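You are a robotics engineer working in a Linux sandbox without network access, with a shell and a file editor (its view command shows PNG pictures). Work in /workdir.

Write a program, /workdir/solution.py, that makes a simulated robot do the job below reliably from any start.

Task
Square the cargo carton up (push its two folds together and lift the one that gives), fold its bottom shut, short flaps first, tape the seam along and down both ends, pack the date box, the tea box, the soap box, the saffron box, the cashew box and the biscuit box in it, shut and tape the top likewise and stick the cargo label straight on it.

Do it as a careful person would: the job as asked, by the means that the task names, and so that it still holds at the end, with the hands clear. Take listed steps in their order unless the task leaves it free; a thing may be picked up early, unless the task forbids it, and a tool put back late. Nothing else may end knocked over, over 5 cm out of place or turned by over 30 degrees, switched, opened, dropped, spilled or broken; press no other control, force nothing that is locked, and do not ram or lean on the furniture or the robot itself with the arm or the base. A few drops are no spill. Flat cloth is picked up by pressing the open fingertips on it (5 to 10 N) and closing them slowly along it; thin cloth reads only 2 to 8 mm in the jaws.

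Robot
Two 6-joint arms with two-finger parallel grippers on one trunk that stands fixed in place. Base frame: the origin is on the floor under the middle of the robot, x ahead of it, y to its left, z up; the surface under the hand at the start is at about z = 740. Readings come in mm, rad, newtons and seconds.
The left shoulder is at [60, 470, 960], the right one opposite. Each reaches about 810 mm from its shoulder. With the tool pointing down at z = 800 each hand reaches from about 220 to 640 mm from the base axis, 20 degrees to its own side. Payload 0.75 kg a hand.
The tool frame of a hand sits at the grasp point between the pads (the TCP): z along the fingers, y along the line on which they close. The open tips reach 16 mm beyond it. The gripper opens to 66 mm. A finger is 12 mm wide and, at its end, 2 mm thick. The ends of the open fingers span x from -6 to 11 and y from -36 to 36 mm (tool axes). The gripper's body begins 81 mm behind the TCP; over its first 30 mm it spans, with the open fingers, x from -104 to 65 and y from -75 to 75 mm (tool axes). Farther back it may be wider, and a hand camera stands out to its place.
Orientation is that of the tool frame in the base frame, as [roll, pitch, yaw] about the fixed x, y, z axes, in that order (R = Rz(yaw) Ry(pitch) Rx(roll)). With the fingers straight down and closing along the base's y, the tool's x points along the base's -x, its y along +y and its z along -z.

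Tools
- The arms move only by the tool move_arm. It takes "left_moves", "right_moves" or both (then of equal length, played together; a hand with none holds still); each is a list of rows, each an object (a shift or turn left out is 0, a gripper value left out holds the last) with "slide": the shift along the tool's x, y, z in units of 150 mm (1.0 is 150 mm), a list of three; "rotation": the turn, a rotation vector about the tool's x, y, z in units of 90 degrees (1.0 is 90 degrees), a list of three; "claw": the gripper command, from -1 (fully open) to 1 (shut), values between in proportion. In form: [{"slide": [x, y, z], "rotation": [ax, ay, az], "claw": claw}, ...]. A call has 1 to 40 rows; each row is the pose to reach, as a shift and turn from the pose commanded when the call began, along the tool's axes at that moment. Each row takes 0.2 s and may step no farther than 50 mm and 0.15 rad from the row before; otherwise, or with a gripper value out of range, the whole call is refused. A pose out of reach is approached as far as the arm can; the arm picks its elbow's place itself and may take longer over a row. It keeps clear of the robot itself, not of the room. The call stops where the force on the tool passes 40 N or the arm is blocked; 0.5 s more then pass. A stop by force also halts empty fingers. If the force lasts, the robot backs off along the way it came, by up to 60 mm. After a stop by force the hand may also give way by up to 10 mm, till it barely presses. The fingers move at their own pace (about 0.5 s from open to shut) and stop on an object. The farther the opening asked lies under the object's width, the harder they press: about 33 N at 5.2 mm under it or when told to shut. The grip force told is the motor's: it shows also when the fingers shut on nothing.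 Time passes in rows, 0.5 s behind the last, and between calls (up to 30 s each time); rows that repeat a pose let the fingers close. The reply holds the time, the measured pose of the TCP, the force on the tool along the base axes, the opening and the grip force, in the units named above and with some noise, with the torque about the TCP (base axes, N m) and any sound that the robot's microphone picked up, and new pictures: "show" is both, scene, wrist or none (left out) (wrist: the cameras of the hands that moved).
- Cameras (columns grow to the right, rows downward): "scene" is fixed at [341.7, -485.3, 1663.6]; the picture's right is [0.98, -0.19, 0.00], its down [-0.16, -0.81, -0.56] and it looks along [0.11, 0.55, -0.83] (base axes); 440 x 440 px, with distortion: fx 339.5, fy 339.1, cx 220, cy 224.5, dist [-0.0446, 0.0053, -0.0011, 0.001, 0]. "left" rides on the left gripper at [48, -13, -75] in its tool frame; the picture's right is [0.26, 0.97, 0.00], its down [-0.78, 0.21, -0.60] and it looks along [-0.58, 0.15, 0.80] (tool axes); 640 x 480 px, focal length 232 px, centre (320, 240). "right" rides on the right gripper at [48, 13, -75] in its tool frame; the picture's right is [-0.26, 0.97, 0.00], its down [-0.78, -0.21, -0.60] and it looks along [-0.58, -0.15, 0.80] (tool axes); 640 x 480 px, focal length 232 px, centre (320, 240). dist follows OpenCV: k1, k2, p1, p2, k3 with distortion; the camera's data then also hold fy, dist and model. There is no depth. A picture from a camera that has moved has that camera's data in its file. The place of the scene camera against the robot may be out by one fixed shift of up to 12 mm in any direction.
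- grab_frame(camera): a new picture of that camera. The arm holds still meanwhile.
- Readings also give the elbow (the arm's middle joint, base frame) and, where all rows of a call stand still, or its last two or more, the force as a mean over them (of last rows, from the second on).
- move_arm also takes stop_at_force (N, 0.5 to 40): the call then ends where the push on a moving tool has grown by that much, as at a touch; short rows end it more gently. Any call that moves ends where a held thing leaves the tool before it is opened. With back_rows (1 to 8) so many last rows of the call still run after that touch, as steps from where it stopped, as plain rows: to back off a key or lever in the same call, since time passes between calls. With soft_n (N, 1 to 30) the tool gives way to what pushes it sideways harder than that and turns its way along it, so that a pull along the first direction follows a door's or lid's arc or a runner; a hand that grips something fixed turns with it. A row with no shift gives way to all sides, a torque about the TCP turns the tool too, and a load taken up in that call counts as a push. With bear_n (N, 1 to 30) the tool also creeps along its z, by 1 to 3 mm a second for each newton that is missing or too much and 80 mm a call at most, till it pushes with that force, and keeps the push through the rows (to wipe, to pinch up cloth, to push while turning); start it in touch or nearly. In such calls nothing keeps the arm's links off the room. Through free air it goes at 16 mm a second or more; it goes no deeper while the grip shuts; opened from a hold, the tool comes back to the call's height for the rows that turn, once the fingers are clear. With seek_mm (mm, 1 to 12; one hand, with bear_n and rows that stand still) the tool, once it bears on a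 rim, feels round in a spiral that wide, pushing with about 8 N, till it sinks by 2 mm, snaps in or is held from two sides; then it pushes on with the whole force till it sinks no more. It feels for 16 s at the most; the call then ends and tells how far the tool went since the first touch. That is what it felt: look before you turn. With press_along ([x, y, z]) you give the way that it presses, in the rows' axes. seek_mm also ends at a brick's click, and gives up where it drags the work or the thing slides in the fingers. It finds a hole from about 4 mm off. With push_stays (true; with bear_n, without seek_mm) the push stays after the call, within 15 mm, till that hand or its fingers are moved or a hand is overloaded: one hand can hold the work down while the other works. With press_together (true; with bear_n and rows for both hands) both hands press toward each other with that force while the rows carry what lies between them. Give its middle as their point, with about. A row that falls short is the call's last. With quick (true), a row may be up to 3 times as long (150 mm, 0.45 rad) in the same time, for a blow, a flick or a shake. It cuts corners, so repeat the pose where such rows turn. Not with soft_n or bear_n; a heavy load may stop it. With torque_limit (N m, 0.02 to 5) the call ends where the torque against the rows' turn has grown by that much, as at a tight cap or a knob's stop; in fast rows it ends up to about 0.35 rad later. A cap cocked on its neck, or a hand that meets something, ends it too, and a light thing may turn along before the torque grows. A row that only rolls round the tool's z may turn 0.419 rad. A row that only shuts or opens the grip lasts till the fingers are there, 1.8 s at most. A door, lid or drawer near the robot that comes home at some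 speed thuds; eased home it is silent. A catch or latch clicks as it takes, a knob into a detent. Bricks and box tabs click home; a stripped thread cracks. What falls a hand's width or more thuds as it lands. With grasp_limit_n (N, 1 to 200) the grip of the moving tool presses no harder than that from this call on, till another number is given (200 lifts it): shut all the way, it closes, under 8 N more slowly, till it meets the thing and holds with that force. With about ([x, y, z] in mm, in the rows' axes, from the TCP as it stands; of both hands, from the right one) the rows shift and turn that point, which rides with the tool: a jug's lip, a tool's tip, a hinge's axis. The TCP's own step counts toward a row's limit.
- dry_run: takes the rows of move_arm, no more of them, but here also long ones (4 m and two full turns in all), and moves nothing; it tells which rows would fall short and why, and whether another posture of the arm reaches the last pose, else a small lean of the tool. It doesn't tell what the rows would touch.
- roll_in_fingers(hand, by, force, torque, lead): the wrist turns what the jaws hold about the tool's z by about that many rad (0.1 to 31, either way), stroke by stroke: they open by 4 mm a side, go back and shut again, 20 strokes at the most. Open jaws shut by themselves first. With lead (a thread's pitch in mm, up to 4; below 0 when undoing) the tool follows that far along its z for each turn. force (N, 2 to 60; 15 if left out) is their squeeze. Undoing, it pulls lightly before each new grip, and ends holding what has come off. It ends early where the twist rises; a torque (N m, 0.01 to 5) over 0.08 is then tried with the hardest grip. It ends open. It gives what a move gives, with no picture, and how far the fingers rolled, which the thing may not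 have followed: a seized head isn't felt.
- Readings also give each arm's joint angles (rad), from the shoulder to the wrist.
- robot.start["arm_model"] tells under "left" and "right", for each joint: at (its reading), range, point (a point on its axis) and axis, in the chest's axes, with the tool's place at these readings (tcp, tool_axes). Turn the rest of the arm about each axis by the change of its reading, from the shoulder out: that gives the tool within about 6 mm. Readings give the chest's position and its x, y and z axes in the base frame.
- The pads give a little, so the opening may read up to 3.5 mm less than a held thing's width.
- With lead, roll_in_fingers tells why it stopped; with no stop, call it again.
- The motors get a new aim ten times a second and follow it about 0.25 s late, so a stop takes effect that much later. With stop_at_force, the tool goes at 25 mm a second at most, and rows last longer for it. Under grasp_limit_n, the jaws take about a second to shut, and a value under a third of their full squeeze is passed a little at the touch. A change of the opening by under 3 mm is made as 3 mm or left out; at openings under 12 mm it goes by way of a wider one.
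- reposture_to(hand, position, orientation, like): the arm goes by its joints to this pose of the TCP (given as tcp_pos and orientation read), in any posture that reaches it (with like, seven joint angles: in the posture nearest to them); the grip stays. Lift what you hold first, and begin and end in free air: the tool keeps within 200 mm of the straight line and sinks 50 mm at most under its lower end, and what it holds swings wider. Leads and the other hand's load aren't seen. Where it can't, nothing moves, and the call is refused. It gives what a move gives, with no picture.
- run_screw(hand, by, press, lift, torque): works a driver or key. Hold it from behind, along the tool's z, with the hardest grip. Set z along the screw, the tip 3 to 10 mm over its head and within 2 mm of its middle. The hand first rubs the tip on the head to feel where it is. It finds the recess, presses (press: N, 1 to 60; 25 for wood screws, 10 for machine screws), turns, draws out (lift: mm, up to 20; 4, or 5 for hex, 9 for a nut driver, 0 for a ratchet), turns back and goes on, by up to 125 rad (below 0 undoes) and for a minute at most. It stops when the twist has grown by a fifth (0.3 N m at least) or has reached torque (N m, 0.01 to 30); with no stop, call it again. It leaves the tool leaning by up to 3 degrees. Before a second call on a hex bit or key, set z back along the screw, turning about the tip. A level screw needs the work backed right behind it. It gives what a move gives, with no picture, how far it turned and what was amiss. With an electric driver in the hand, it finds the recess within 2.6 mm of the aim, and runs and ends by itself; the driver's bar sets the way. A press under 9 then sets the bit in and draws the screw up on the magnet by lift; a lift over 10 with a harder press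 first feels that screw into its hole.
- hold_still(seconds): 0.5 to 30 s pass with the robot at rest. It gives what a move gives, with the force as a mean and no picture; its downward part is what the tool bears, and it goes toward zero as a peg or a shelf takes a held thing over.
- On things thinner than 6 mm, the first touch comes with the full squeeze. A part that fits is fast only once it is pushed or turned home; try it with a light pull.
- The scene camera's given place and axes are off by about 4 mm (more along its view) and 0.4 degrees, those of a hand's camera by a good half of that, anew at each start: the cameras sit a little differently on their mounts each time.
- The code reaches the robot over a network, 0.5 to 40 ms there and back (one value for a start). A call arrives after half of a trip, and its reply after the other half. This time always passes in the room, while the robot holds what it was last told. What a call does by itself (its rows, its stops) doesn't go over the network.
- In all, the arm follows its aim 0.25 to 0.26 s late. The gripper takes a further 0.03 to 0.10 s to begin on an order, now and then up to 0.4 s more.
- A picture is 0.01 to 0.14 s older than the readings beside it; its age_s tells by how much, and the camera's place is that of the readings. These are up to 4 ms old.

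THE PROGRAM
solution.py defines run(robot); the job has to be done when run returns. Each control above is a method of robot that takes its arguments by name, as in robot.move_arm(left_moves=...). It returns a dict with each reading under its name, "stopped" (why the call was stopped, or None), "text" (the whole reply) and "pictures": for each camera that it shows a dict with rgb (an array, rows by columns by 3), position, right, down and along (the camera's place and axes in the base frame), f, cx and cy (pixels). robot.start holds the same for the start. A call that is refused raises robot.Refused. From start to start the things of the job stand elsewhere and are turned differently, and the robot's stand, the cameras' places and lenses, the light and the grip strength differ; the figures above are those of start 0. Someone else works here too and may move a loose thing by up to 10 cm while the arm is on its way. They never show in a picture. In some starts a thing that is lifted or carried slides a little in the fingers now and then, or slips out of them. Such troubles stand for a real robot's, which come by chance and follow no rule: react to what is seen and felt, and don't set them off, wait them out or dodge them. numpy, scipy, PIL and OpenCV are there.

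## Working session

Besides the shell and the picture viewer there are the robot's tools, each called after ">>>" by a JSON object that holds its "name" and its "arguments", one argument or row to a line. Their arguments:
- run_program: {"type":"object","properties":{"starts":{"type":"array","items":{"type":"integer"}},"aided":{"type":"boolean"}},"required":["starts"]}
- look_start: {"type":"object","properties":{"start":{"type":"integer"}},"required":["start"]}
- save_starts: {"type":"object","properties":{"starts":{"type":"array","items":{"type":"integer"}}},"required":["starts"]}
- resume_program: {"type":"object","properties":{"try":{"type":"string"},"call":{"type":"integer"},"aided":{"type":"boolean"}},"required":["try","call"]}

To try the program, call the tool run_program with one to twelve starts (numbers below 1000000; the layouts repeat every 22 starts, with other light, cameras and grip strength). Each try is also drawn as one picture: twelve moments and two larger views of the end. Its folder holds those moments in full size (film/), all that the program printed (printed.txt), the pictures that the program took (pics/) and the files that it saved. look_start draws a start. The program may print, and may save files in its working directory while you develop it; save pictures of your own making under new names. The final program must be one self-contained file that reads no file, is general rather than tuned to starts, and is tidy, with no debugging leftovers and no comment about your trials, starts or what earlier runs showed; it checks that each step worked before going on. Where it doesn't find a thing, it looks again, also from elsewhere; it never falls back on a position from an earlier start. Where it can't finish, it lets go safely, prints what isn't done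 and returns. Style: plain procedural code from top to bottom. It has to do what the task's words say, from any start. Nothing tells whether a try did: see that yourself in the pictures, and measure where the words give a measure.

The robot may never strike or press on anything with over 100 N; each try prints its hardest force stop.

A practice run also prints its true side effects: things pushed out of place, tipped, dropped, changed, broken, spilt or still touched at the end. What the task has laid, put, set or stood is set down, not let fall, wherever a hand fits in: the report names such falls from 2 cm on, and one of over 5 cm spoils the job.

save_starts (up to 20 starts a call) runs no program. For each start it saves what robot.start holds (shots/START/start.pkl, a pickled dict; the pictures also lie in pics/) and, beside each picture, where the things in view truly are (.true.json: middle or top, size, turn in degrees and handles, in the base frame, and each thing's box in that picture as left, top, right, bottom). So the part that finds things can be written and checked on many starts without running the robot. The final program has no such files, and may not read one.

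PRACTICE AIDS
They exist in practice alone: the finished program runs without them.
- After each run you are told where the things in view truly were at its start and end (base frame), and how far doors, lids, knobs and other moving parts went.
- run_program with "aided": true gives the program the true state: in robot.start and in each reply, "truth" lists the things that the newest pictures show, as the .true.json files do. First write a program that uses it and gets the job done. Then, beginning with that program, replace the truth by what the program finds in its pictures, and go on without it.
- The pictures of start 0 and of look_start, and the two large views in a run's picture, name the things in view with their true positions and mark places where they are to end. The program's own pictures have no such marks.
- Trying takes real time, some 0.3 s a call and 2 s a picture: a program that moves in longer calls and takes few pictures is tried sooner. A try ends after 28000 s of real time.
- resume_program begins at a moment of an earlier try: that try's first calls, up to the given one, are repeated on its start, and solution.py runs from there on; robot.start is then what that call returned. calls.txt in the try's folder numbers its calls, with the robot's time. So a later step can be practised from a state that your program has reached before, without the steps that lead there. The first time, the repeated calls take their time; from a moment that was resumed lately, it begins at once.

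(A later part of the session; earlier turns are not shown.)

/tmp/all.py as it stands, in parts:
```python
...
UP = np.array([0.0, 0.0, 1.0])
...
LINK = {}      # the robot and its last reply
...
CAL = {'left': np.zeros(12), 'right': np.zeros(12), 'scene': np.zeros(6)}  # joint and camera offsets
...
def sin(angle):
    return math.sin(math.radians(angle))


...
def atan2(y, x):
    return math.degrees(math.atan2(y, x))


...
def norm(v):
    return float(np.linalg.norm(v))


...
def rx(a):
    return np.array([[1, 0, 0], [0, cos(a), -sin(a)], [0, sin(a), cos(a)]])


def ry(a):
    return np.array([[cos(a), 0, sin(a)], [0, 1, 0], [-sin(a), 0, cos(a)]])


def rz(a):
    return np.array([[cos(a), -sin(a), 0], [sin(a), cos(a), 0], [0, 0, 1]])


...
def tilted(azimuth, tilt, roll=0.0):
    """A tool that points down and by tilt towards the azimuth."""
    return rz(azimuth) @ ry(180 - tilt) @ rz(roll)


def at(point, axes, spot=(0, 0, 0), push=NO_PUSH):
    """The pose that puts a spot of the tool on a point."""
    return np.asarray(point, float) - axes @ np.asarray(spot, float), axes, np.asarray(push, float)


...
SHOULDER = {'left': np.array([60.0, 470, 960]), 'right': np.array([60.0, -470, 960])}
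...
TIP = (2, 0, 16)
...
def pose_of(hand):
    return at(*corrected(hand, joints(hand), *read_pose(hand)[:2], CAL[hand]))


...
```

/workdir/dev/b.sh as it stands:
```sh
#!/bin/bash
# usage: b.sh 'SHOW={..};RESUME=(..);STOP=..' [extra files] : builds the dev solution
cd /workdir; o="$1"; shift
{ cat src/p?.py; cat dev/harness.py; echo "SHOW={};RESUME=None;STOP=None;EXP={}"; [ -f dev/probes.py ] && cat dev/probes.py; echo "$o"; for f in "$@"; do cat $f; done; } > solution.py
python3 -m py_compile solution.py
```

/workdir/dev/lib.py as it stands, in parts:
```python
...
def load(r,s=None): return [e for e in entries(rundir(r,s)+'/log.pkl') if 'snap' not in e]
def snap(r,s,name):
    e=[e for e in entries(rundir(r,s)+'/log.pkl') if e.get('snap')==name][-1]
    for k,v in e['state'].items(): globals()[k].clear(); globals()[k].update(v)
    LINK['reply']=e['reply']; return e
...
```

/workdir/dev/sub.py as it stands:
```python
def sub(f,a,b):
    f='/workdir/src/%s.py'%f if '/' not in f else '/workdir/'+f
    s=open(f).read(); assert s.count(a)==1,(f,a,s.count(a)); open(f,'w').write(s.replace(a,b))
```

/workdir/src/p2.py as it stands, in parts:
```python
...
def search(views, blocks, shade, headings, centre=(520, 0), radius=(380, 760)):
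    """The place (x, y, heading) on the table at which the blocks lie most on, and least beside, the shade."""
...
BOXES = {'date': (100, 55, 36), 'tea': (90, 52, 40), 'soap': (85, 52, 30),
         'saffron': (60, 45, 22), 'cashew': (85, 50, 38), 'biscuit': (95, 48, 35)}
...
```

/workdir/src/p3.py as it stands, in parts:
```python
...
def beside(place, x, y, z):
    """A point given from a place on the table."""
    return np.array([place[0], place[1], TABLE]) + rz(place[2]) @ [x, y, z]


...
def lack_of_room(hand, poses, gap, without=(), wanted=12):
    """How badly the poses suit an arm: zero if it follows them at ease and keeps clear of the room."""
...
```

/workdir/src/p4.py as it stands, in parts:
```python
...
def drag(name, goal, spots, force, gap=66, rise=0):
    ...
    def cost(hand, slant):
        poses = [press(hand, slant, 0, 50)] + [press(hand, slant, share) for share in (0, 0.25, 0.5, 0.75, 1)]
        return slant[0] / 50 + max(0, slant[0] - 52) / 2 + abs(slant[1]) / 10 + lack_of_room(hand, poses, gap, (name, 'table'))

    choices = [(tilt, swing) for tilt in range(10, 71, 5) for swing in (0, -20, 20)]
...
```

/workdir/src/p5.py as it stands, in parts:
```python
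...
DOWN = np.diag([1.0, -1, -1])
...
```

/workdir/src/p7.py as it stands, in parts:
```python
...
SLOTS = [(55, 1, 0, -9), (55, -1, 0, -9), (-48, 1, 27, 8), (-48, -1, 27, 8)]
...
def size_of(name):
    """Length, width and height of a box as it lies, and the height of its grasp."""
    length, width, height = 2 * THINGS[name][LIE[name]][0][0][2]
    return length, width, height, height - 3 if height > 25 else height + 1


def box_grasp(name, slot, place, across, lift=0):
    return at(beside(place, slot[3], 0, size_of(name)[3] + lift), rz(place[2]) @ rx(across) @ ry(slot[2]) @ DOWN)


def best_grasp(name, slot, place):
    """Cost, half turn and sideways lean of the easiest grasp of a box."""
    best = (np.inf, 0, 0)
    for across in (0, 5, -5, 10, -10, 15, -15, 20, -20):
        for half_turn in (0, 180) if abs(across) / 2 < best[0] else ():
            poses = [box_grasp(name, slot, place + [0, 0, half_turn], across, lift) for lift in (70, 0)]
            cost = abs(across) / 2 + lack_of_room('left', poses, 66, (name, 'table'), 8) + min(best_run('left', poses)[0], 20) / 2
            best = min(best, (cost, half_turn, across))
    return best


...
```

```bash
cd /workdir; cat > /tmp/a.py <<'E'
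exec(open('/workdir/dev/lib.py').read())
import re,collections
S=collections.defaultdict(list)
for f in sorted(glob.glob('/workdir/runs/0[89]*/out.txt')):
    t=open(f).read().split('\n')
    D=[l for l in t if re.match(r'\d+ drag (gun|carton)',l)]
    if not D: continue
    r,s=f.split('/')[-2].split('_start')
    if int(r)<88: continue
    L=load(r,int(s)); N={e['n']:i for i,e in enumerate(L)}
    ns=[int(l.split()[0]) for l in D]+[10**6]
    for k,l in enumerate(D):
        nm=l.split()[2]; a,b=[np.array(x.split(),float) for x in re.findall(r'\[([^\]]*)\]',l)][:2]
        E=[e for e in L if ns[k]<e['n']<=min(ns[k+1],ns[k]+40)]
        idx=[i for i,e in enumerate(E) if e['call']=='move_arm' and re.search(r'drag:\d+$',e['tag'])]
        if len(idx)<4: continue
        p=E[idx[1]]; LINK['reply']=p; CAL.update(p['cal'])
        tilts=[round(np.degrees(np.arccos(-pose_of(h)[1][2,2]))/5)*5 for h in p['moved']]
        after=[e for e in L if e['n']>E[idx[-1]]['n']+2 and e['call']=='move_arm']
        if not after: continue
        got=after[0]['place'][nm]; a=p['place'][nm]
        frac=(got-a)[:2]@(b-a)[:2]/max(1,norm((b-a)[:2])**2) if norm((b-a)[:2])>10 else (got-a)[2]/(b-a)[2]
        S[nm,max(tilts),round(p['aim'][p['moved'][0]][0][2]/25)*25].append(round(frac,1))
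for k in sorted(S): print(k,S[k])
E
python3 /tmp/a.py; cat src/p6.py
```

```text
('carton', 10, 775) [np.float64(1.0), np.float64(0.9), np.float64(0.9), np.float64(0.9), np.float64(0.9), np.float64(0.9), np.float64(1.0), np.float64(0.9), np.float64(1.0), np.float64(0.9), np.float64(1.0), np.float64(1.0), np.float64(0.9), np.float64(0.9), np.float64(1.0), np.float64(0.8), np.float64(0.7), np.float64(1.0), np.float64(0.9), np.float64(1.0), np.float64(1.0), np.float64(1.0), np.float64(1.0), np.float64(1.0), np.float64(0.9), np.float64(1.0), np.float64(0.9), np.float64(1.0), np.float64(0.9), np.float64(1.0), np.float64(1.0), np.float64(1.0), np.float64(1.0), np.float64(1.0), np.float64(1.0), np.float64(0.9), np.float64(1.0), np.float64(1.0), np.float64(1.0), np.float64(1.0), np.float64(1.0), np.float64(1.0), np.float64(1.0), np.float64(1.1), np.float64(0.7), np.float64(0.9), np.float64(0.9), np.float64(1.0), np.float64(1.0), np.float64(0.9), np.float64(1.1), np.float64(1.0), np.float64(1.0), np.float64(1.0), np.float64(1.0), np.float64(0.9), np.float64(1.0), np.float64(1.0), np.float64(1.0), np.float64(1.0), np.float64(1.0), np.float64(1.0), np.float64(1.0), np.float64(1.0), np.float64(1.0), np.float64(1.0), np.float64(1.0), np.float64(1.0), np.float64(0.7), np.float64(0.7), np.float64(0.8)]
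('carton', 15, 775) [np.float64(0.9), np.float64(0.8), np.float64(0.8), np.float64(1.0), np.float64(0.7), np.float64(1.0), np.float64(1.0), np.float64(1.0), np.float64(1.0), np.float64(1.0), np.float64(0.7), np.float64(0.9)]
('carton', 20, 775) [np.float64(0.9), np.float64(0.9)]
('gun', 10, 775) [np.float64(0.9), np.float64(1.0), np.float64(1.0), np.float64(0.9), np.float64(0.9), np.float64(0.9), np.float64(1.0), np.float64(1.0), np.float64(1.0), np.float64(0.9), np.float64(0.9), np.float64(1.1), np.float64(1.0), np.float64(1.0), np.float64(1.0)]
('gun', 10, 800) [np.float64(0.1), np.float64(0.0), np.float64(0.6), np.float64(0.0), np.float64(0.0), np.float64(0.4), np.float64(1.4), np.float64(0.3), np.float64(1.0), np.float64(1.4), np.float64(0.4), np.float64(0.3), np.float64(0.5), np.float64(1.0), np.float64(1.0), np.float64(0.9), np.float64(1.0), np.float64(0.4), np.float64(1.0), np.float64(1.0), np.float64(0.7), np.float64(1.0), np.float64(0.7), np.float64(1.0), np.float64(0.9), np.float64(1.0), np.float64(0.6), np.float64(1.0), np.float64(0.8), np.float64(1.0), np.float64(0.5), np.float64(0.6), np.float64(0.3), np.float64(1.0), np.float64(1.0), np.float64(0.9), np.float64(1.0), np.float64(0.9), np.float64(0.9), np.float64(1.0), np.float64(1.0), np.float64(1.0), np.float64(1.0), np.float64(1.0), np.float64(1.0), np.float64(1.0), np.float64(1.0), np.float64(1.5), np.float64(0.7), np.float64(0.5), np.float64(1.0), np.float64(1.0), np.float64(0.8), np.float64(1.0), np.float64(1.0), np.float64(1.3), np.float64(0.9), np.float64(1.0), np.float64(1.1), np.float64(0.8), np.float64(1.0), np.float64(1.0), np.float64(1.0), np.float64(1.0), np.float64(1.0), np.float64(0.9), np.float64(1.0), np.float64(0.4), np.float64(0.6), np.float64(1.0), np.float64(1.0), np.float64(1.0), np.float64(1.0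), np.float64(1.0), np.float64(1.0), np.float64(0.6), np.float64(1.0), np.float64(1.0), np.float64(0.9), np.float64(1.0)]
('gun', 10, 825) [np.float64(1.4)]
('gun', 10, 850) [np.float64(0.8), np.float64(1.0), np.float64(1.0), np.float64(1.0), np.float64(1.0), np.float64(1.0), np.float64(1.0), np.float64(1.0), np.float64(1.0), np.float64(0.9), np.float64(0.7)]
('gun', 10, 875) [np.float64(1.0)]
('gun', 15, 775) [np.float64(0.9), np.float64(1.0), np.float64(0.9), np.float64(0.9), np.float64(1.0), np.float64(0.9)]
('gun', 15, 800) [np.float64(0.8), np.float64(0.9), np.float64(1.1), np.float64(0.9), np.float64(1.0), np.float64(0.4), np.float64(1.0)]
('gun', 15, 825) [np.float64(1.5)]
('gun', 15, 850) [np.float64(1.0)]
('gun', 20, 775) [np.float64(1.1), np.float64(1.0)]
('gun', 20, 800) [np.float64(1.0), np.float64(1.0), np.float64(0.9), np.float64(0.9), np.float64(1.0)]
('gun', 20, 825) [np.float64(1.5), np.float64(1.3)]
('gun', 20, 850) [np.float64(1.0), np.float64(0.9), np.float64(0.7)]
('gun', 25, 775) [np.float64(1.3)]
('gun', 25, 800) [np.float64(0.8), np.float64(1.0), np.float64(1.0), np.float64(1.0), np.float64(1.0), np.float64(1.0), np.float64(0.7), np.float64(0.9), np.float64(1.0), np.float64(0.9), np.float64(1.0), np.float64(1.1)]
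('gun', 25, 850) [np.float64(1.8), np.float64(1.0), np.float64(1.0), np.float64(1.2), np.float64(1.3), np.float64(1.5)]
('gun', 30, 775) [np.float64(1.0)]
('gun', 30, 800) [np.float64(0.9), np.float64(0.9), np.float64(0.8), np.float64(1.0), np.float64(1.0), np.float64(1.8), np.float64(1.0), np.float64(1.0), np.float64(1.0), np.float64(1.0), np.float64(1.0)]
('gun', 30, 850) [np.float64(0.3)]
('gun', 35, 775) [np.float64(1.5)]
('gun', 35, 800) [np.float64(0.8)]
('gun', 35, 850) [np.float64(0.1)]
('gun', 40, 775) [np.float64(1.0)]
('gun', 40, 800) [np.float64(1.0)]
('gun', 40, 850) [np.float64(0.9), np.float64(1.0), np.float64(1.0), np.float64(0.9)]
('gun', 45, 800) [np.float64(0.5), np.float64(1.0)]
('gun', 45, 850) [np.float64(1.0)]
('gun', 50, 800) [np.float64(0.6)]
('gun', 50, 850) [np.float64(1.0)]
('gun', 55, 800) [np.float64(1.0)]
('gun', 60, 800) [np.float64(-0.1), np.float64(-0.0), np.float64(1.0), np.float64(1.0)]
('gun', 65, 775) [np.float64(1.5)]
('gun', 65, 800) [np.float64(-0.1), np.float64(-0.0), np.float64(0.0), np.float64(1.0), np.float64(-0.1), np.float64(-0.1)]
('gun', 70, 800) [np.float64(1.0), np.float64(1.0), np.float64(0.4), np.float64(1.0), np.float64(-0.0), np.float64(0.0), np.float64(1.0), np.float64(1.0), np.float64(1.0), np.float64(1.0), np.float64(1.0), np.float64(1.0), np.float64(1.0), np.float64(1.0), np.float64(1.0), np.float64(1.0), np.float64(1.0), np.float64(1.0), np.float64(1.0), np.float64(-0.1), np.float64(-0.1), np.float64(-0.0), np.float64(-0.1), np.float64(-0.0)]
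('gun', 70, 850) [np.float64(0.3), np.float64(0.6)]
# ---------------------------------------------------------------- taping

HANGING = tilted(0, 52, 180).T                             # the gun's axes in the tool, once it hangs in the jaws
ON_SEAM = np.array([[-1.0, 0, 0], [0, 0, 1], [0, 1, 0]])   # its axes in the carton's, with the handle level
GUN_BALLS = [(230, -35, 0, 28), (200, -10, 0, 35), (125, 26, 0, 60), (40, 0, 0, 20), (-50, 0, 0, 20)]
ON_EDGE = 1                                                # its number among the ways that the gun may lie
END, TAIL = 135.5, 52                                      # where the roller's middle is on an end wall; how far down it goes


def on_handle(x):
    """A point of the lying gun's handle, from the point of the table under its hub."""
    return GUN_LIES[LIE['gun']][0] @ ([x, 0, 0] - HUB) + 27 * UP


def gun_grasp(place, lift=0, back=0):
    return at(beside(place, *on_handle(35) + lift * UP), tilted(place[2], 42, 180), (0, 0, back))


def rolling_over(place):
    """The poses that roll a gun which lies upside down about its hub till it tips, and the one that is clear of it then."""
    turns = [rz(place[2]) @ ry(np.interp(angle, [0, 60], [10, 32])) @ rx(angle) for angle in range(0, 131, 10)]
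    poses = [at(beside(place, 0, 0, 64) + axes @ [-87, HUB[1], -6], axes @ HANGING.T) for axes in turns]
    return poses + [moved(poses[-1], -125 * poses[-1][1][:, 2])]


def gun_path(place):
    return [gun_grasp(place, 50, 40), gun_grasp(place)] + (rolling_over(place)[::2] if LIE['gun'] else [gun_grasp(place, 150)])


def gun_grasp_cost(place, margin=0):
    """How badly the gun's place suits the right arm, even if it should lie farther off by margin."""
    place = place + np.r_[margin * unit(place[:2] - SHOULDER['right'][:2]), 0]
    near_edge = max(0, SHOULDER['right'][1] - 30 - place[1])
    return lack_of_room('right', gun_path(place), 44, ('gun', 'table')) + crowding(blocks_of('gun', place), 15, 'gun') + near_edge


def slide_gun(goal):
    """One stroke towards a place: tip the gun over if it stands on edge, else drag its hub there, else swing its handle round."""
    place = PLACE['gun']
    if LIE['gun'] == ON_EDGE:
        drag('gun', np.r_[beside(place, 0, -85, 0)[:2], place[2]], {'right': (0, 48, 58)}, 0, 0, 65)
    elif norm(goal[:2] - place[:2]) > 18:
        drag('gun', np.r_[goal[:2], place[2]], {'right': (0, 0, 54)}, 10, 56)
    else:
        angle = np.clip(wrap(goal[2] - place[2]), -45, 45)
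        side = math.copysign(1, angle)
        drag('gun', place + [0, 0, angle + 6 * side], {'right': on_handle(-35) + [0, 28 * side, 0]}, 0, 0)


def roll_gun_over(place):
    *arc, clear = rolling_over(place)
    carry('right', weight=3.0, lever=HANGING @ [65, -10, 0])
    glide('right', *arc, moved(arc[-1], -6 * UP), step=6)
    carry('right')
    grip('right', 66)
    glide('right', clear, step=6)
    draw_back('right')
    note_place('gun', place)
    locate('gun', 'right', shoot('scene', 'right'))


def see_gun():
    """Measure with the hand's own camera how the gun lies in the jaws. Tells whether it is there."""
    point, axes, _ = pose_of('right')

    def lie(values):
        own = turn(values[:3]) @ HANGING
        return own @ [-38, 0, 6] + values[3:], own

    def model(values):
        handle, own = lie(values)
        return [(point + axes @ (handle + own @ c), axes @ own @ R, half) for c, R, half in HANDLE + HUB_FACE]

    views = shoot('right')
    guess = GUN.get('values', np.zeros(6)) * [0, 1, 0, 1, 0, 1]
    GUN['values'] = fit(views, model, guess, [1.5, 8, 1.5, 8, 1.5, 8], red_on_rest, (50, 25, 10, 4), 4.0)
    handle, own = lie(GUN['values'])
    GUN.update(roller=handle + own @ ROLLER, axes=own)
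    carry('right', [(*(handle + own @ ball[:3]), ball[3]) for ball in GUN_BALLS], 4.0, handle + own @ [100, 10, 0], GUN['roller'])
    return gap_of('right') > 8 and agreement(views, model(GUN['values']), red_on_rest, 4.0) > 0.4


def take_gun():
    """Take the gun by its handle, after sliding or turning it if it lies too far off or the wrong way."""
    for _ in range(20):
        place = goal = PLACE['gun']
        if LIE['gun'] != ON_EDGE and gun_grasp_cost(place) > 6:
            goal = better_place('gun', place, lambda goal: gun_grasp_cost(goal, 15), range(-180, 180, 15))
        if LIE['gun'] == ON_EDGE or norm(goal - place):
            slide_gun(goal)
            continue
        if not come_over('gun', {'right': gun_path(place)}, 44):
            continue
        place = PLACE['gun']
        glide('right', gun_grasp(place, 22, 20), free=True)
        glide('right', gun_grasp(place, 4), step=8, free=True)
        settle('right')
        grip('right', 0, grasp_limit_n=200)
        if gap_of('right') > 12 and LIE['gun']:
            roll_gun_over(place)
            continue
        if gap_of('right') > 12:
            ARM['right']['taken'] = aim_of('right')
            carry('right', [(0, 0, 0, 1)], 4.0, HANGING @ [65, 10, 0])
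            glide('right', gun_grasp(place, 24), step=5)
            glide('right', gun_grasp(place, 150))
            GUN.clear()
            if see_gun():
                del ROOM['gun']
                return
            if gap_of('right') > 8:
                glide('right', gun_grasp(place, 4), step=8)
            carry('right')
        grip('right', 44)
        glide('right', moved(aim_of('right'), 20 * (UP - aim_of('right')[1][:, 2])), gun_grasp(place, 150, 40), free=True)
    need(False, 'the tape gun cannot be picked up')


def put_gun_down():
    """Lay the gun as near to its first place as the arm can take it up again, or find it if it falls. Tells whether it got there."""
    place = PLACE['gun at first']
    if gun_grasp_cost(place) > 6:
        place = better_place('gun', place, lambda goal: gun_grasp_cost(goal, 10), (0,))
    shift = GUN['roller'] - GUN['axes'] @ (ROLLER - [38, 0, -6])
    down = [at(pose[0], pose[1], shift) for pose in (gun_grasp(place, lift) for lift in (120, 45, 4))]
    held = gap_of('right') > 8 and travel('right', *down) and glide('right', down[1])
    carry('right')
    if held:
        glide('right', down[2], step=5)
        grip('right', 44)
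        glide('right', *[moved(down[2], lift * UP - back * down[2][1][:, 2]) for lift, back in ((21, 20), (86, 40))], free=True)
    else:
        grip('right', 44)
        wait(2)
    point, axes, _ = pose_of('right')
    note_place('gun', place if held else np.r_[(point + axes @ HANGING @ (HUB - [38, 0, -6]))[:2], heading(axes @ HANGING)])
    locate('gun', 'right', shoot('scene', 'right'))
    return norm(PLACE['gun'][:2] - place[:2]) < 100


def roller_pose(x, z, slope, along=0, down=0, y=0):
    """The gun with its roller at x, y, z from the middle of the top, pushing along the seam and down."""
    axes = CARTON['axes'] @ ry(-slope) @ ON_SEAM @ GUN['axes'].T
    return at(on_top(x, y, z), axes, GUN['roller'], CARTON['axes'] @ [along, 0, -down])


def roll(*points, step=6):
    need(glide('right', *[roller_pose(*point) for point in points], step=step), 'the tape gun was held up')
    point, axes, _ = pose_of('right')
    return (point + axes @ GUN['roller'] - on_top(0, 0, 0)) @ CARTON['axes']


def across_seam(z, down=0):
    """The left hand's open fingertips on both long flaps."""
    return at(on_top(88, 0, z), lean(35, 0, 180), (4, 0, 16), -down * UP)


def beside_seam(z, down=0):
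    return at(on_top(10, -58, z), lean(15, -32), TIP, -down * UP)


def lay_tape():
    """Roll up the far end, along the seam and down the near end while the left hand holds the carton."""
    whole = [(-165, 25, 78), (-150, -TAIL, 80), (-END, 20, 78), (0, 12, 78), (102, 12, 76), (104, 12, 38), (END, -TAIL, 38), (160, -76, 70)]
    travel('left', across_seam(75), across_seam(0), gap=66)
    need(travel('right', *[roller_pose(*point) for point in whole]) and see_gun(), 'the tape gun slipped')
    see_carton()
    glide('left', across_seam(50), free=True)
    glide('left', across_seam(42), across_seam(34, 14), across_seam(0, 20), across_seam(0, 24), step=6)
    need(missed('left') < 15, 'the long flaps cannot be pressed shut')
    note_carton(upper=(90,) * 4)
    glide('right', roller_pose(-160, -TAIL + 2, 80), roller_pose(-150, -TAIL, 80), step=8, free=True)
    see_carton()
    x = roll((-END, -TAIL, 80), (-END, -TAIL, 80, 8))[0]
    need(abs(x + 130) < 16, 'the roller does not meet the far end')
    roll((x, -TAIL, 80, 8), (x, -5, 78, 8))
    roll((x, 2, 78, 8), (x, 12, 78, 4), (x + 3, 22, 78), (x + 26, 22, 78), step=4)
    need(see_gun(), 'the tape gun slipped')
    z = roll((x + 27, 14, 78), (x + 27, 14, 78, 0, 9))[2]
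    need(abs(z - 13) < 12, 'the roller does not meet the top')
    roll((x + 35, z, 78, 3, 9), (15, z, 80, 3, 9))
    glide('left', across_seam(3), across_seam(20), at(on_top(150, -60, 70), across_seam(0)[1]), step=10, free=True)
    travel('left', moved(beside_seam(60), CARTON['axes'] @ [-20, -72, 0]), beside_seam(0), gap=0)
    need(see_gun(), 'the tape gun slipped')
    z = roll((102, z, 76, 3, 9), (104, z - 2, 38, 2, 8))[2]
    glide('left', beside_seam(30), beside_seam(0), beside_seam(0, 20), step=10)
    roll((114, z + 2, 38, 4, 7), step=3)
    roll((118, z + 2, 38, 4), (140, z, 39, 3), (141, z - 18, 39, 2), step=4)
    x = roll((END, z - 20, 38), (END, z - 20, 38, -9), step=3)[0]
    need(abs(x - 124) < 16, 'the roller does not meet the near end')
    roll((x, z - 12 - TAIL, 38, -9, 1), step=4)
    roll((x + 2, -TAIL, 48, -5), (x + 14, -60, 54, -2), (x + 20, -68, 58, -2), (x + 22, -74, 62, -2),
         (x + 24, -76, 70, -2), (x + 40, -74, 70))
    roll((175, -20, 75))
    glide('left', beside_seam(2), beside_seam(30), moved(beside_seam(70), CARTON['axes'] @ [10, -72, 0]), step=10, free=True)
    park('left')


def tape_holds():
    """Whether the pictures show tape along the seam and down both ends; as it may glare, it gets a second look from elsewhere."""
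    near, far, above = [], [], []
    for y, z in ((70, 110), (10, 180)):
        near += look('left', on_top(250, -y, z), on_top(100, 0, -10))
        far += look('right', on_top(-250, y, z), on_top(-100, 0, -10))
        see_carton()
        park('left')
        above += shoot('scene')
        strips = [(near + far + above, [on_top(x + dx, y, 0) for dx in range(0, 51, 10) for y in (-9, 9)]) for x in (-115, -55, 5, 65)]
        strips += [(views, [on_top(x, y, z) for z in (-12, -22, -32) for y in (-9, 0, 9)]) for views, x in ((near, 123.5), (far, -123.5))]
        if all(any(share_of([view], ('tape',), np.array(points)) > 0.5 for view in views) for views, points in strips):
            return True
    return False


def tape_seam():
    taped = False
    for _ in range(4):
        take_gun()
        try:
            if not taped:
                lay_tape()
        except RuntimeError as trouble:
            print('Taping is broken off, as %s.' % trouble)
            for hand in HANDS:
                draw_back(hand)
            park('left')
        laid_down = put_gun_down()
        taped = tape_holds()
        if taped and laid_down:
            return
    need(taped, 'the tape is not all along the seam and down both ends')


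def return_gun():
    """Slide the gun back to where it lay at first, if it had to be pulled nearer."""
    def off():
        return 100 * LIE['gun'] + max(norm(beside(PLACE['gun'], *spot) - beside(home, *spot)) for spot in ((0, 0, 0), -HUB))

    home = PLACE['gun at first']
    for _ in range(8):
        if off() > 28:
            slide_gun(home)
    need(off() < 42, 'the tape gun is not back in its place')
```

```bash
cd /workdir; cat > /tmp/a.py <<'E'
exec(open('/workdir/dev/lib.py').read())
snap('098',110,'end')
name='soap'; spots={'left':(0,0,30)}; gap=24; rise=0
for start,goal in ((np.array([693,152.5,99.]),np.array([593,152.5,99.])),(np.array([661,160.5,99.]),np.array([561,160.5,99.]))):
    def press(hand, slant, share, lift=0, push=0):
        way = beside(start, *spots[hand]) - SHOULDER[hand]
        place = start + (goal - start) * share
        axes = tilted(atan2(way[1], way[0]) + (place[2] - start[2]) / 2 + slant[1], slant[0])
        return at(beside(place, *spots[hand]) + (lift + rise * share) * UP, axes, TIP)
    hand='left'
    for tilt in range(20,61,5):
        print(tilt,[round(lack_of_room(hand, [press(hand, (tilt,s), 0, 50)] + [press(hand, (tilt,s), share) for share in (0, 0.25, 0.5, 0.75, 1)], gap, (name,'table')),1) for s in (0,-20,20)])
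for sl in SLOTS[::2]:
    for p in ([661,160.5,99.],[693,152.5,99.],[640,160,99],[620,160,99],[593,152.5,99.]): print(sl,p,best_grasp('soap',sl,np.array(p)))
E
python3 /tmp/a.py
```

```text
20 [1000.0, 1000.0, 1000.0]
25 [1000.0, 1000.0, 1000.0]
30 [np.float64(28.6), 1000.0, 1000.0]
35 [np.float64(26.3), np.float64(12.3), np.float64(23.9)]
40 [np.float64(33.1), np.float64(6.0), np.float64(30.7)]
45 [np.float64(45.2), np.float64(4.5), np.float64(38.3)]
50 [np.float64(49.9), np.float64(2.5), np.float64(44.0)]
55 [np.float64(51.3), np.float64(5.0), np.float64(53.5)]
60 [np.float64(46.9), np.float64(8.8), np.float64(56.3)]
20 [np.float64(49.3), np.float64(34.7), np.float64(32.4)]
25 [np.float64(49.5), np.float64(19.1), np.float64(33.7)]
30 [np.float64(46.8), np.float64(5.0), np.float64(40.9)]
35 [np.float64(47.5), 0.0, np.float64(48.5)]
40 [np.float64(57.1), np.float64(1.2), np.float64(48.5)]
45 [np.float64(57.9), np.float64(1.5), np.float64(58.1)]
50 [np.float64(55.6), np.float64(2.3), np.float64(70.9)]
55 [np.float64(51.7), np.float64(9.7), np.float64(73.1)]
60 [np.float64(37.6), np.float64(13.2), np.float64(73.7)]
(55, 1, 0, -9) [661, 160.5, 99.0] (1010.0, 0, 0)
(55, 1, 0, -9) [693, 152.5, 99.0] (1010.0, 0, 0)
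(55, 1, 0, -9) [640, 160, 99] (np.float64(33.41003723760713), 180, 20)
(55, 1, 0, -9) [620, 160, 99] (np.float64(19.449557912533088), 180, 20)
(55, 1, 0, -9) [593, 152.5, 99.0] (np.float64(17.435317235021415), 180, 10)
(-48, 1, 27, 8) [661, 160.5, 99.0] (np.float64(16.553575933366865), 0, -20)
(-48, 1, 27, 8) [693, 152.5, 99.0] (1010.0, 0, 0)
(-48, 1, 27, 8) [640, 160, 99] (np.float64(9.477640337365798), 0, -15)
(-48, 1, 27, 8) [620, 160, 99] (np.float64(5.450194039350493), 0, -10)
(-48, 1, 27, 8) [593, 152.5, 99.0] (np.float64(0.5473922490535864), 0, 0)
```

```bash
cd /workdir; cat > /tmp/a.py <<'E'
exec(open('/workdir/dev/lib.py').read())
import re,collections
S=collections.defaultdict(list)
for f in sorted(glob.glob('/workdir/runs/0[89]*/out.txt')):
    r,s=f.split('/')[-2].split('_start')
    if int(r)<88 or '== pack' not in open(f).read(): continue
    L=load(r,int(s))
    for i,e in enumerate(L[:-3]):
        if re.search(r'take_box:\d+$',e['tag']) and e['call']=='move_arm' and L[i-1]['left_finger_gap']>63 and e['left_finger_gap']<62 and e['left_finger_force']>3 or (re.search(r'take_box:\d+$',e['tag']) and L[i-1]['left_finger_gap']>63 and e['left_finger_gap']<5):
            P,R,_=e['aim']['left']; ac=round(abs(np.degrees(np.arcsin(R[2,1])))/5)*5
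            LINK['reply']=L[i-1]; CAL.update(e['cal']); miss=pose_of('left')[0]-P
            nm=min(BOXES,key=lambda n:norm(e['place'][n][:2]-P[:2]) )
            lost=any('left the tool' in (x.get('stopped') or '') for x in L[i+1:i+4])
            bad=abs(e['left_finger_gap']-BOXES[nm][1])>8
            S[ac].append((r,s,nm,bad,lost,round(miss[2])))
for k in sorted(S): print(k,len(S[k]),'bad',[x[:3] for x in S[k] if x[3]],'lost',sum(x[4] for x in S[k]),'high',[x[:3]+x[5:] for x in S[k] if x[5]>7])
E
python3 /tmp/a.py
```

```text
0 262 bad [('088', '35', 'date'), ('088', '37', 'biscuit'), ('089', '45', 'tea'), ('096', '99', 'tea'), ('097', '105', 'date'), ('097', '106', 'saffron'), ('097', '107', 'date'), ('097', '111', 'soap')] lost 12 high [('097', '107', 'date', 14)]
5 12 bad [] lost 0 high []
10 15 bad [('089', '32', 'biscuit')] lost 1 high []
15 15 bad [] lost 0 high [('096', '96', 'biscuit', 24)]
20 9 bad [('088', '38', 'biscuit'), ('089', '38', 'biscuit'), ('089', '44', 'soap'), ('091', '74', 'cashew'), ('096', '96', 'cashew'), ('097', '104', 'biscuit'), ('097', '110', 'soap')] lost 0 high [('088', '38', 'biscuit', 29), ('089', '38', 'biscuit', 29), ('089', '44', 'soap', 30), ('091', '74', 'cashew', 27), ('096', '96', 'cashew', 28), ('097', '104', 'biscuit', 30), ('097', '110', 'soap', 32)]
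```

```bash
cd /workdir; cat > /tmp/e.py <<'E'
exec(open('/workdir/dev/sub.py').read())
sub('p7',"""    return at(beside(place, slot[3], 0, size_of(name)[3] + lift), rz(place[2]) @ rx(across) @ ry(slot[2]) @ DOWN)
""","""    point = beside(place, slot[3], -TIP[2] * sin(across), size_of(name)[3] + lift)
    return at(point, rz(place[2]) @ rx(across) @ ry(slot[2]) @ DOWN)
""")
sub('p7',"""if abs(across) / 2 < best[0] else ():""","""if (across / 4) ** 2 < best[0] else ():""")
sub('p7',"""            cost = abs(across) / 2 + lack_of_room""","""            cost = (across / 4) ** 2 + lack_of_room""")
sub('p4',"""        return slant[0] / 50 + max(0, slant[0] - 52) / 2 + abs(slant[1]) / 10 + lack_of_room(hand, poses, gap, (name, 'table'))
""","""        off_pads = 2 * max(0, slant[0] - 35) if name in BOXES else max(0, slant[0] - 52) / 2
        return slant[0] / 50 + off_pads + abs(slant[1]) / 10 + lack_of_room(hand, poses, gap, (name, 'table'))
""")
E
python3 /tmp/e.py; cat > /tmp/a.py <<'E'
exec(open('/workdir/dev/lib.py').read())
snap('098',110,'end')
for ac in (20,-20,10):
  for sl in SLOTS[::2]:
    p,R,_=box_grasp('soap',sl,np.array([0,0,0.]),ac); print([p+R@[2,s*33,16] for s in (-1,1)])
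E
python3 /tmp/a.py; cat src/p9.py src/p5.py
```

```text
[array([ -7. ,  31. , 763.3]), array([ -7. , -31. , 740.7])]
[array([  2.5,  30.7, 764. ]), array([  2.5, -31.3, 741.5])]
[array([ -7. ,  31. , 740.7]), array([ -7. , -31. , 763.3])]
[array([  2.5,  31.3, 741.5]), array([  2.5, -30.7, 764. ])]
[array([ -7. ,  32.5, 757. ]), array([ -7. , -32.5, 745.5])]
[array([  2.5,  32.4, 757.8]), array([  2.5, -32.6, 746.3])]
# ---------------------------------------------------------------- the job

def let_go():
    """Put back what the hands hold, open them and draw them away."""
    for hand in HANDS:
        try:
            resync(hand)
            if len(ARM[hand]['held']):
                travel(hand, moved(ARM[hand]['taken'], 80 * UP), ARM[hand]['taken'])
                glide(hand, ARM[hand]['taken'], step=6)
            carry(hand)
            grip(hand, min(66, gap_of(hand) + 20))
            draw_back(hand)
            park(hand)
        except Exception as trouble:
            print('The %s hand is not drawn away: %s' % (hand, trouble))


STEPS = [('finding the things', survey), ('squaring the carton', square), ('standing it bottom up', stand_up),
         ('shutting the bottom', shut_flaps), ('taping the bottom', tape_seam), ('turning it over', turn_over),
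         ('packing', pack), ('turning it for shutting', slide_carton), ('shutting the top', shut_flaps), ('taping the top', tape_seam),
         ('labelling', label_carton), ('putting the tape gun back', return_gun)]


def run(robot):
    LINK.update(robot=robot, reply=robot.start)
    for number, (_, step) in enumerate(STEPS):
        try:
            step()
        except Exception as trouble:
            print('Stopped, as %s. Not done: %s.' % (trouble, ', '.join(name for name, _ in STEPS[number:])))
            let_go()
            return
    for hand in HANDS:
        park(hand)
    print('The carton is packed, taped and labelled.')
# ---------------------------------------------------------------- folding the flaps

DOWN = np.diag([1.0, -1, -1])


def on_top(x, y, z):
    """A point given from the middle of the carton's top."""
    return CARTON['middle'] + CARTON['axes'] @ [x, y, 52.5 + z]


def lean(a, b, roll=0):
    """A tool whose back leans by a towards the carton's +x and by b towards its +y."""
    return CARTON['axes'] @ rx(-b) @ ry(a) @ DOWN @ rz(roll)


def on_flap(k, angle, radius, along, off, skew=0):
    """A point on the outside of a flap, and the way that the flap faces."""
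    wall, out, _, height = side_of(skew, k)
    way, face = cos(angle) * UP - sin(angle) * out, sin(angle) * UP + cos(angle) * out
    point = wall + height * UP + radius * way + (1.75 + off) * face + along * np.array([k % 2, 1 - k % 2, 0])
    return CARTON['middle'] + CARTON['axes'] @ point, CARTON['axes'] @ face


def short_flap_pose(hand, angle, gap, force=0, off=0):
    """A finger's pad on the hand's short flap; as the flaps go down they pull the carton square."""
    skew = CARTON['skew'] * np.interp(angle, [4, 28], [1, 0])
    if hand == 'left':
        point, face = on_flap(0, angle, np.interp(angle, [50, 90], [60, 54]), np.interp(angle, [30, 70], [0, 10]), off, skew)
        axes = lean(np.interp(angle, [0, 70], [30, 45]), np.interp(angle, [20, 60], [-10, 2]), np.interp(angle, [40, 95], [90, 10]))
    else:
        point, face = on_flap(2, angle, np.interp(angle, [50, 90], [60, 44]), np.interp(angle, [20, 60], [0, -8]), off, skew)
        axes = lean(np.interp(angle, [0, 50, 90], [-20, -30, -40]), np.interp(angle, [0, 50, 90], [20, 15, 20]),
                    np.interp(angle, [35, 85], [-90, 0]))
    return at(point, rz(-skew) @ axes, (2, -gap / 2, 16), -force * face)


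def straddle(x, y, z, angle, gap, down=0, side=0):
    """The left hand astride long flap 3, its inner fingertip on the short flap."""
    return at(on_top(x, y, z), lean(42, angle, 180), (2, gap / 2, 16), CARTON['axes'] @ [0, side, -down])


def long_flap_pose(hand, angle, force=0, off=0, side=0):
    if hand == 'left':
        point, face = on_flap(3, angle, np.interp(angle, [0, 30, 90], [66, 62, 58]), 75, off)
        return at(point, lean(15, -32), TIP, -force * face)
    point, face = on_flap(1, angle, np.interp(angle, [0, 30, 50, 90], [62, 48, 45, 52]), 85, off)
    return at(point, lean(-22, np.interp(angle, [0, 90], [34, 30])), (2, 34, 16), side * CARTON['axes'][:, 1] - force * face)


def fold_short_flaps():
    """Both hands fold the short flaps and go on holding them."""
    def astride(start, lift):
        return {hand: moved(short_flap_pose(hand, start[hand], 36, off=15), lift * UP) for hand in HANDS}

    start = dict.fromkeys(HANDS, 0)
    for hand in HANDS:
        travel(hand, astride(start, 42)[hand], *[short_flap_pose(hand, angle, 36) for angle in range(0, 101, 20)], gap=36)
    for attempt in range(4):
        need(attempt < 3, 'the fingers do not get astride the short flaps')
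        seen = see_carton()
        start = dict(zip(HANDS, seen[::2] * min(attempt, 1)))
        glide_both([astride(start, 36)], free=True)
        glide_both([astride(start, 0)])
        if max(missed(hand) for hand in HANDS) < 11:
            break
        glide_both([astride(start, 42)])
    settle(*HANDS)
    glide_both([{hand: short_flap_pose(hand, 0, 36, off=3) for hand in HANDS}], step=8)
    angles = [*range(0, 15, 2), *range(16, 31, 3), *range(32, 101, 4)]
    gaps = [np.interp(a, [45, 85], [36, 0]) for a in angles]
    paths = {hand: [short_flap_pose(hand, a, gap, min(a / 2, 8)) for a, gap in zip(angles, gaps)] for hand in HANDS}
    done = play(paths, dict.fromkeys(HANDS, gaps))
    need(done and max(missed(hand) for hand in HANDS) < 25, 'the short flaps do not go down')
    note_carton(skew=0, upper=(95, 0, 95, 0))


def trap_short_flaps():
    """The left hand lets its short flap up, pushes it down again astride a long flap and leans that over both."""
    glide('left', moved(aim_of('left'), 25 * UP), at(on_top(115, 0, 100), aim_of('left')[1]), gap=44, free=True)
    note_carton(upper=(50, 0, 95, 0))
    travel('left', straddle(140, -64, 75, 0, 44), straddle(88, -68, -10, 0, 44), straddle(88, -80, -7, 48, 10))
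    see_carton()
    glide('left', straddle(135, -64, 70, 0, 44), free=True)
    done = glide('left', straddle(96, -64, 40, 0, 44), straddle(90, -66, 15, 0, 44, 8), straddle(88, -68, -10, 0, 44, 10), step=6)
    angles = range(0, 49, 4)
    gaps = [np.interp(a, [0, 20, 48], [36, 20, 10]) for a in angles]
    path = [straddle(88, np.interp(a, [0, 20], [-71, -80]), np.interp(a, [20, 48], [-10, -7]), a, gap, 11) for a, gap in zip(angles, gaps)]
    need(done and play({'left': path}, {'left': gaps}) and missed('left') < 25, 'the first long flap does not go over the short ones')
    note_carton(upper=(90, 0, 90, 42))


def fold_second_long_flap():
    """The right hand folds long flap 1, pushing against the left one, and ends with a finger on it and one on its wall."""
    axes = aim_of('right')[1]
    glide('right', moved(aim_of('right'), CARTON['axes'] @ [0, 10, 15]), at(on_top(-75, 30, 70), axes),
          at(on_top(-45, 70, 125), lean(-12, 25)), step=15)
    angles = range(0, 91, 3)
    forces, gaps = np.interp(angles, [0, 14, 78, 90], [0, 10, 12, 22]), list(np.interp(angles, [40, 70], [10, 16]))
    for _ in range(3):
        glide('right', moved(long_flap_pose('right', 0, off=15), 55 * UP), step=15, free=True)
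        see_carton()
        glide('right', long_flap_pose('right', 0, off=15), gap=66, free=True)
        held = [straddle(88, -80, -7, np.interp(a, [36, 60], [48, 22]), gap, np.interp(a, [50, 80], [11, 3]), force * cos(a))
                for a, force, gap in zip(angles, forces, gaps)]
        glide_both([{'left': held[0], 'right': long_flap_pose('right', 0, off=3)}], {'left': 10})
        pressing = [long_flap_pose('right', a, force) for a, force in zip(angles, forces)]
        if play({'left': held, 'right': pressing}, {'left': gaps}) and missed('right') < 20:
            return
        glide('right', moved(pose_of('right'), CARTON['axes'] @ [0, 25, 40]))
        note_carton(upper=(90, 30, 90, 20))
    need(False, 'the second long flap does not go down')


def fold_first_long_flap():
    """The left hand folds long flap 3; both creases are pressed, and spring back half way over the short flaps."""
    hold = aim_of('left')
    way_out = [moved(hold, -back * hold[1][:, 2] - side * CARTON['axes'][:, 1]) for back, side in ((12, 3), (50, 4), (100, 4))]
    glide('left', *way_out, gap=34, step=10)
    note_carton(upper=(90, 90, 90, 22))
    travel('left', long_flap_pose('left', 22, off=20), long_flap_pose('left', 90), gap=0)
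    see_carton()
    glide('left', long_flap_pose('left', 22, off=3))
    angles = range(22, 91, 4)
    forces = np.interp(angles, [22, 34, 78, 90], [0, 9, 10, 16])
    done = play({'left': [long_flap_pose('left', a, force) for a, force in zip(angles, forces)],
                 'right': [long_flap_pose('right', 90, 22, side=-force * cos(a)) for a, force in zip(angles, forces)]})
    need(done and missed('left') < 25, 'the first long flap does not go down')
    wait(15)
    glide_both([{hand: long_flap_pose(hand, *where) for hand in HANDS} for where in ((85, 3), (70, 3), (55, 3), (45, 0, 40))], step=10)
    note_carton(upper=(88, 53, 88, 53))


def shut_flaps():
    fold_short_flaps()
    trap_short_flaps()
    fold_second_long_flap()
    fold_first_long_flap()
    need(min(see_carton()[1::2]) > 35, 'the long flaps do not stay folded')
```

```bash
cd /workdir; dev/b.sh "SHOW={}"; timeout 550 python3 dev/dr.py 0,8,16 2>&1 | grep -E 'FAIL|rror' | head
```

```text
(no output)
```

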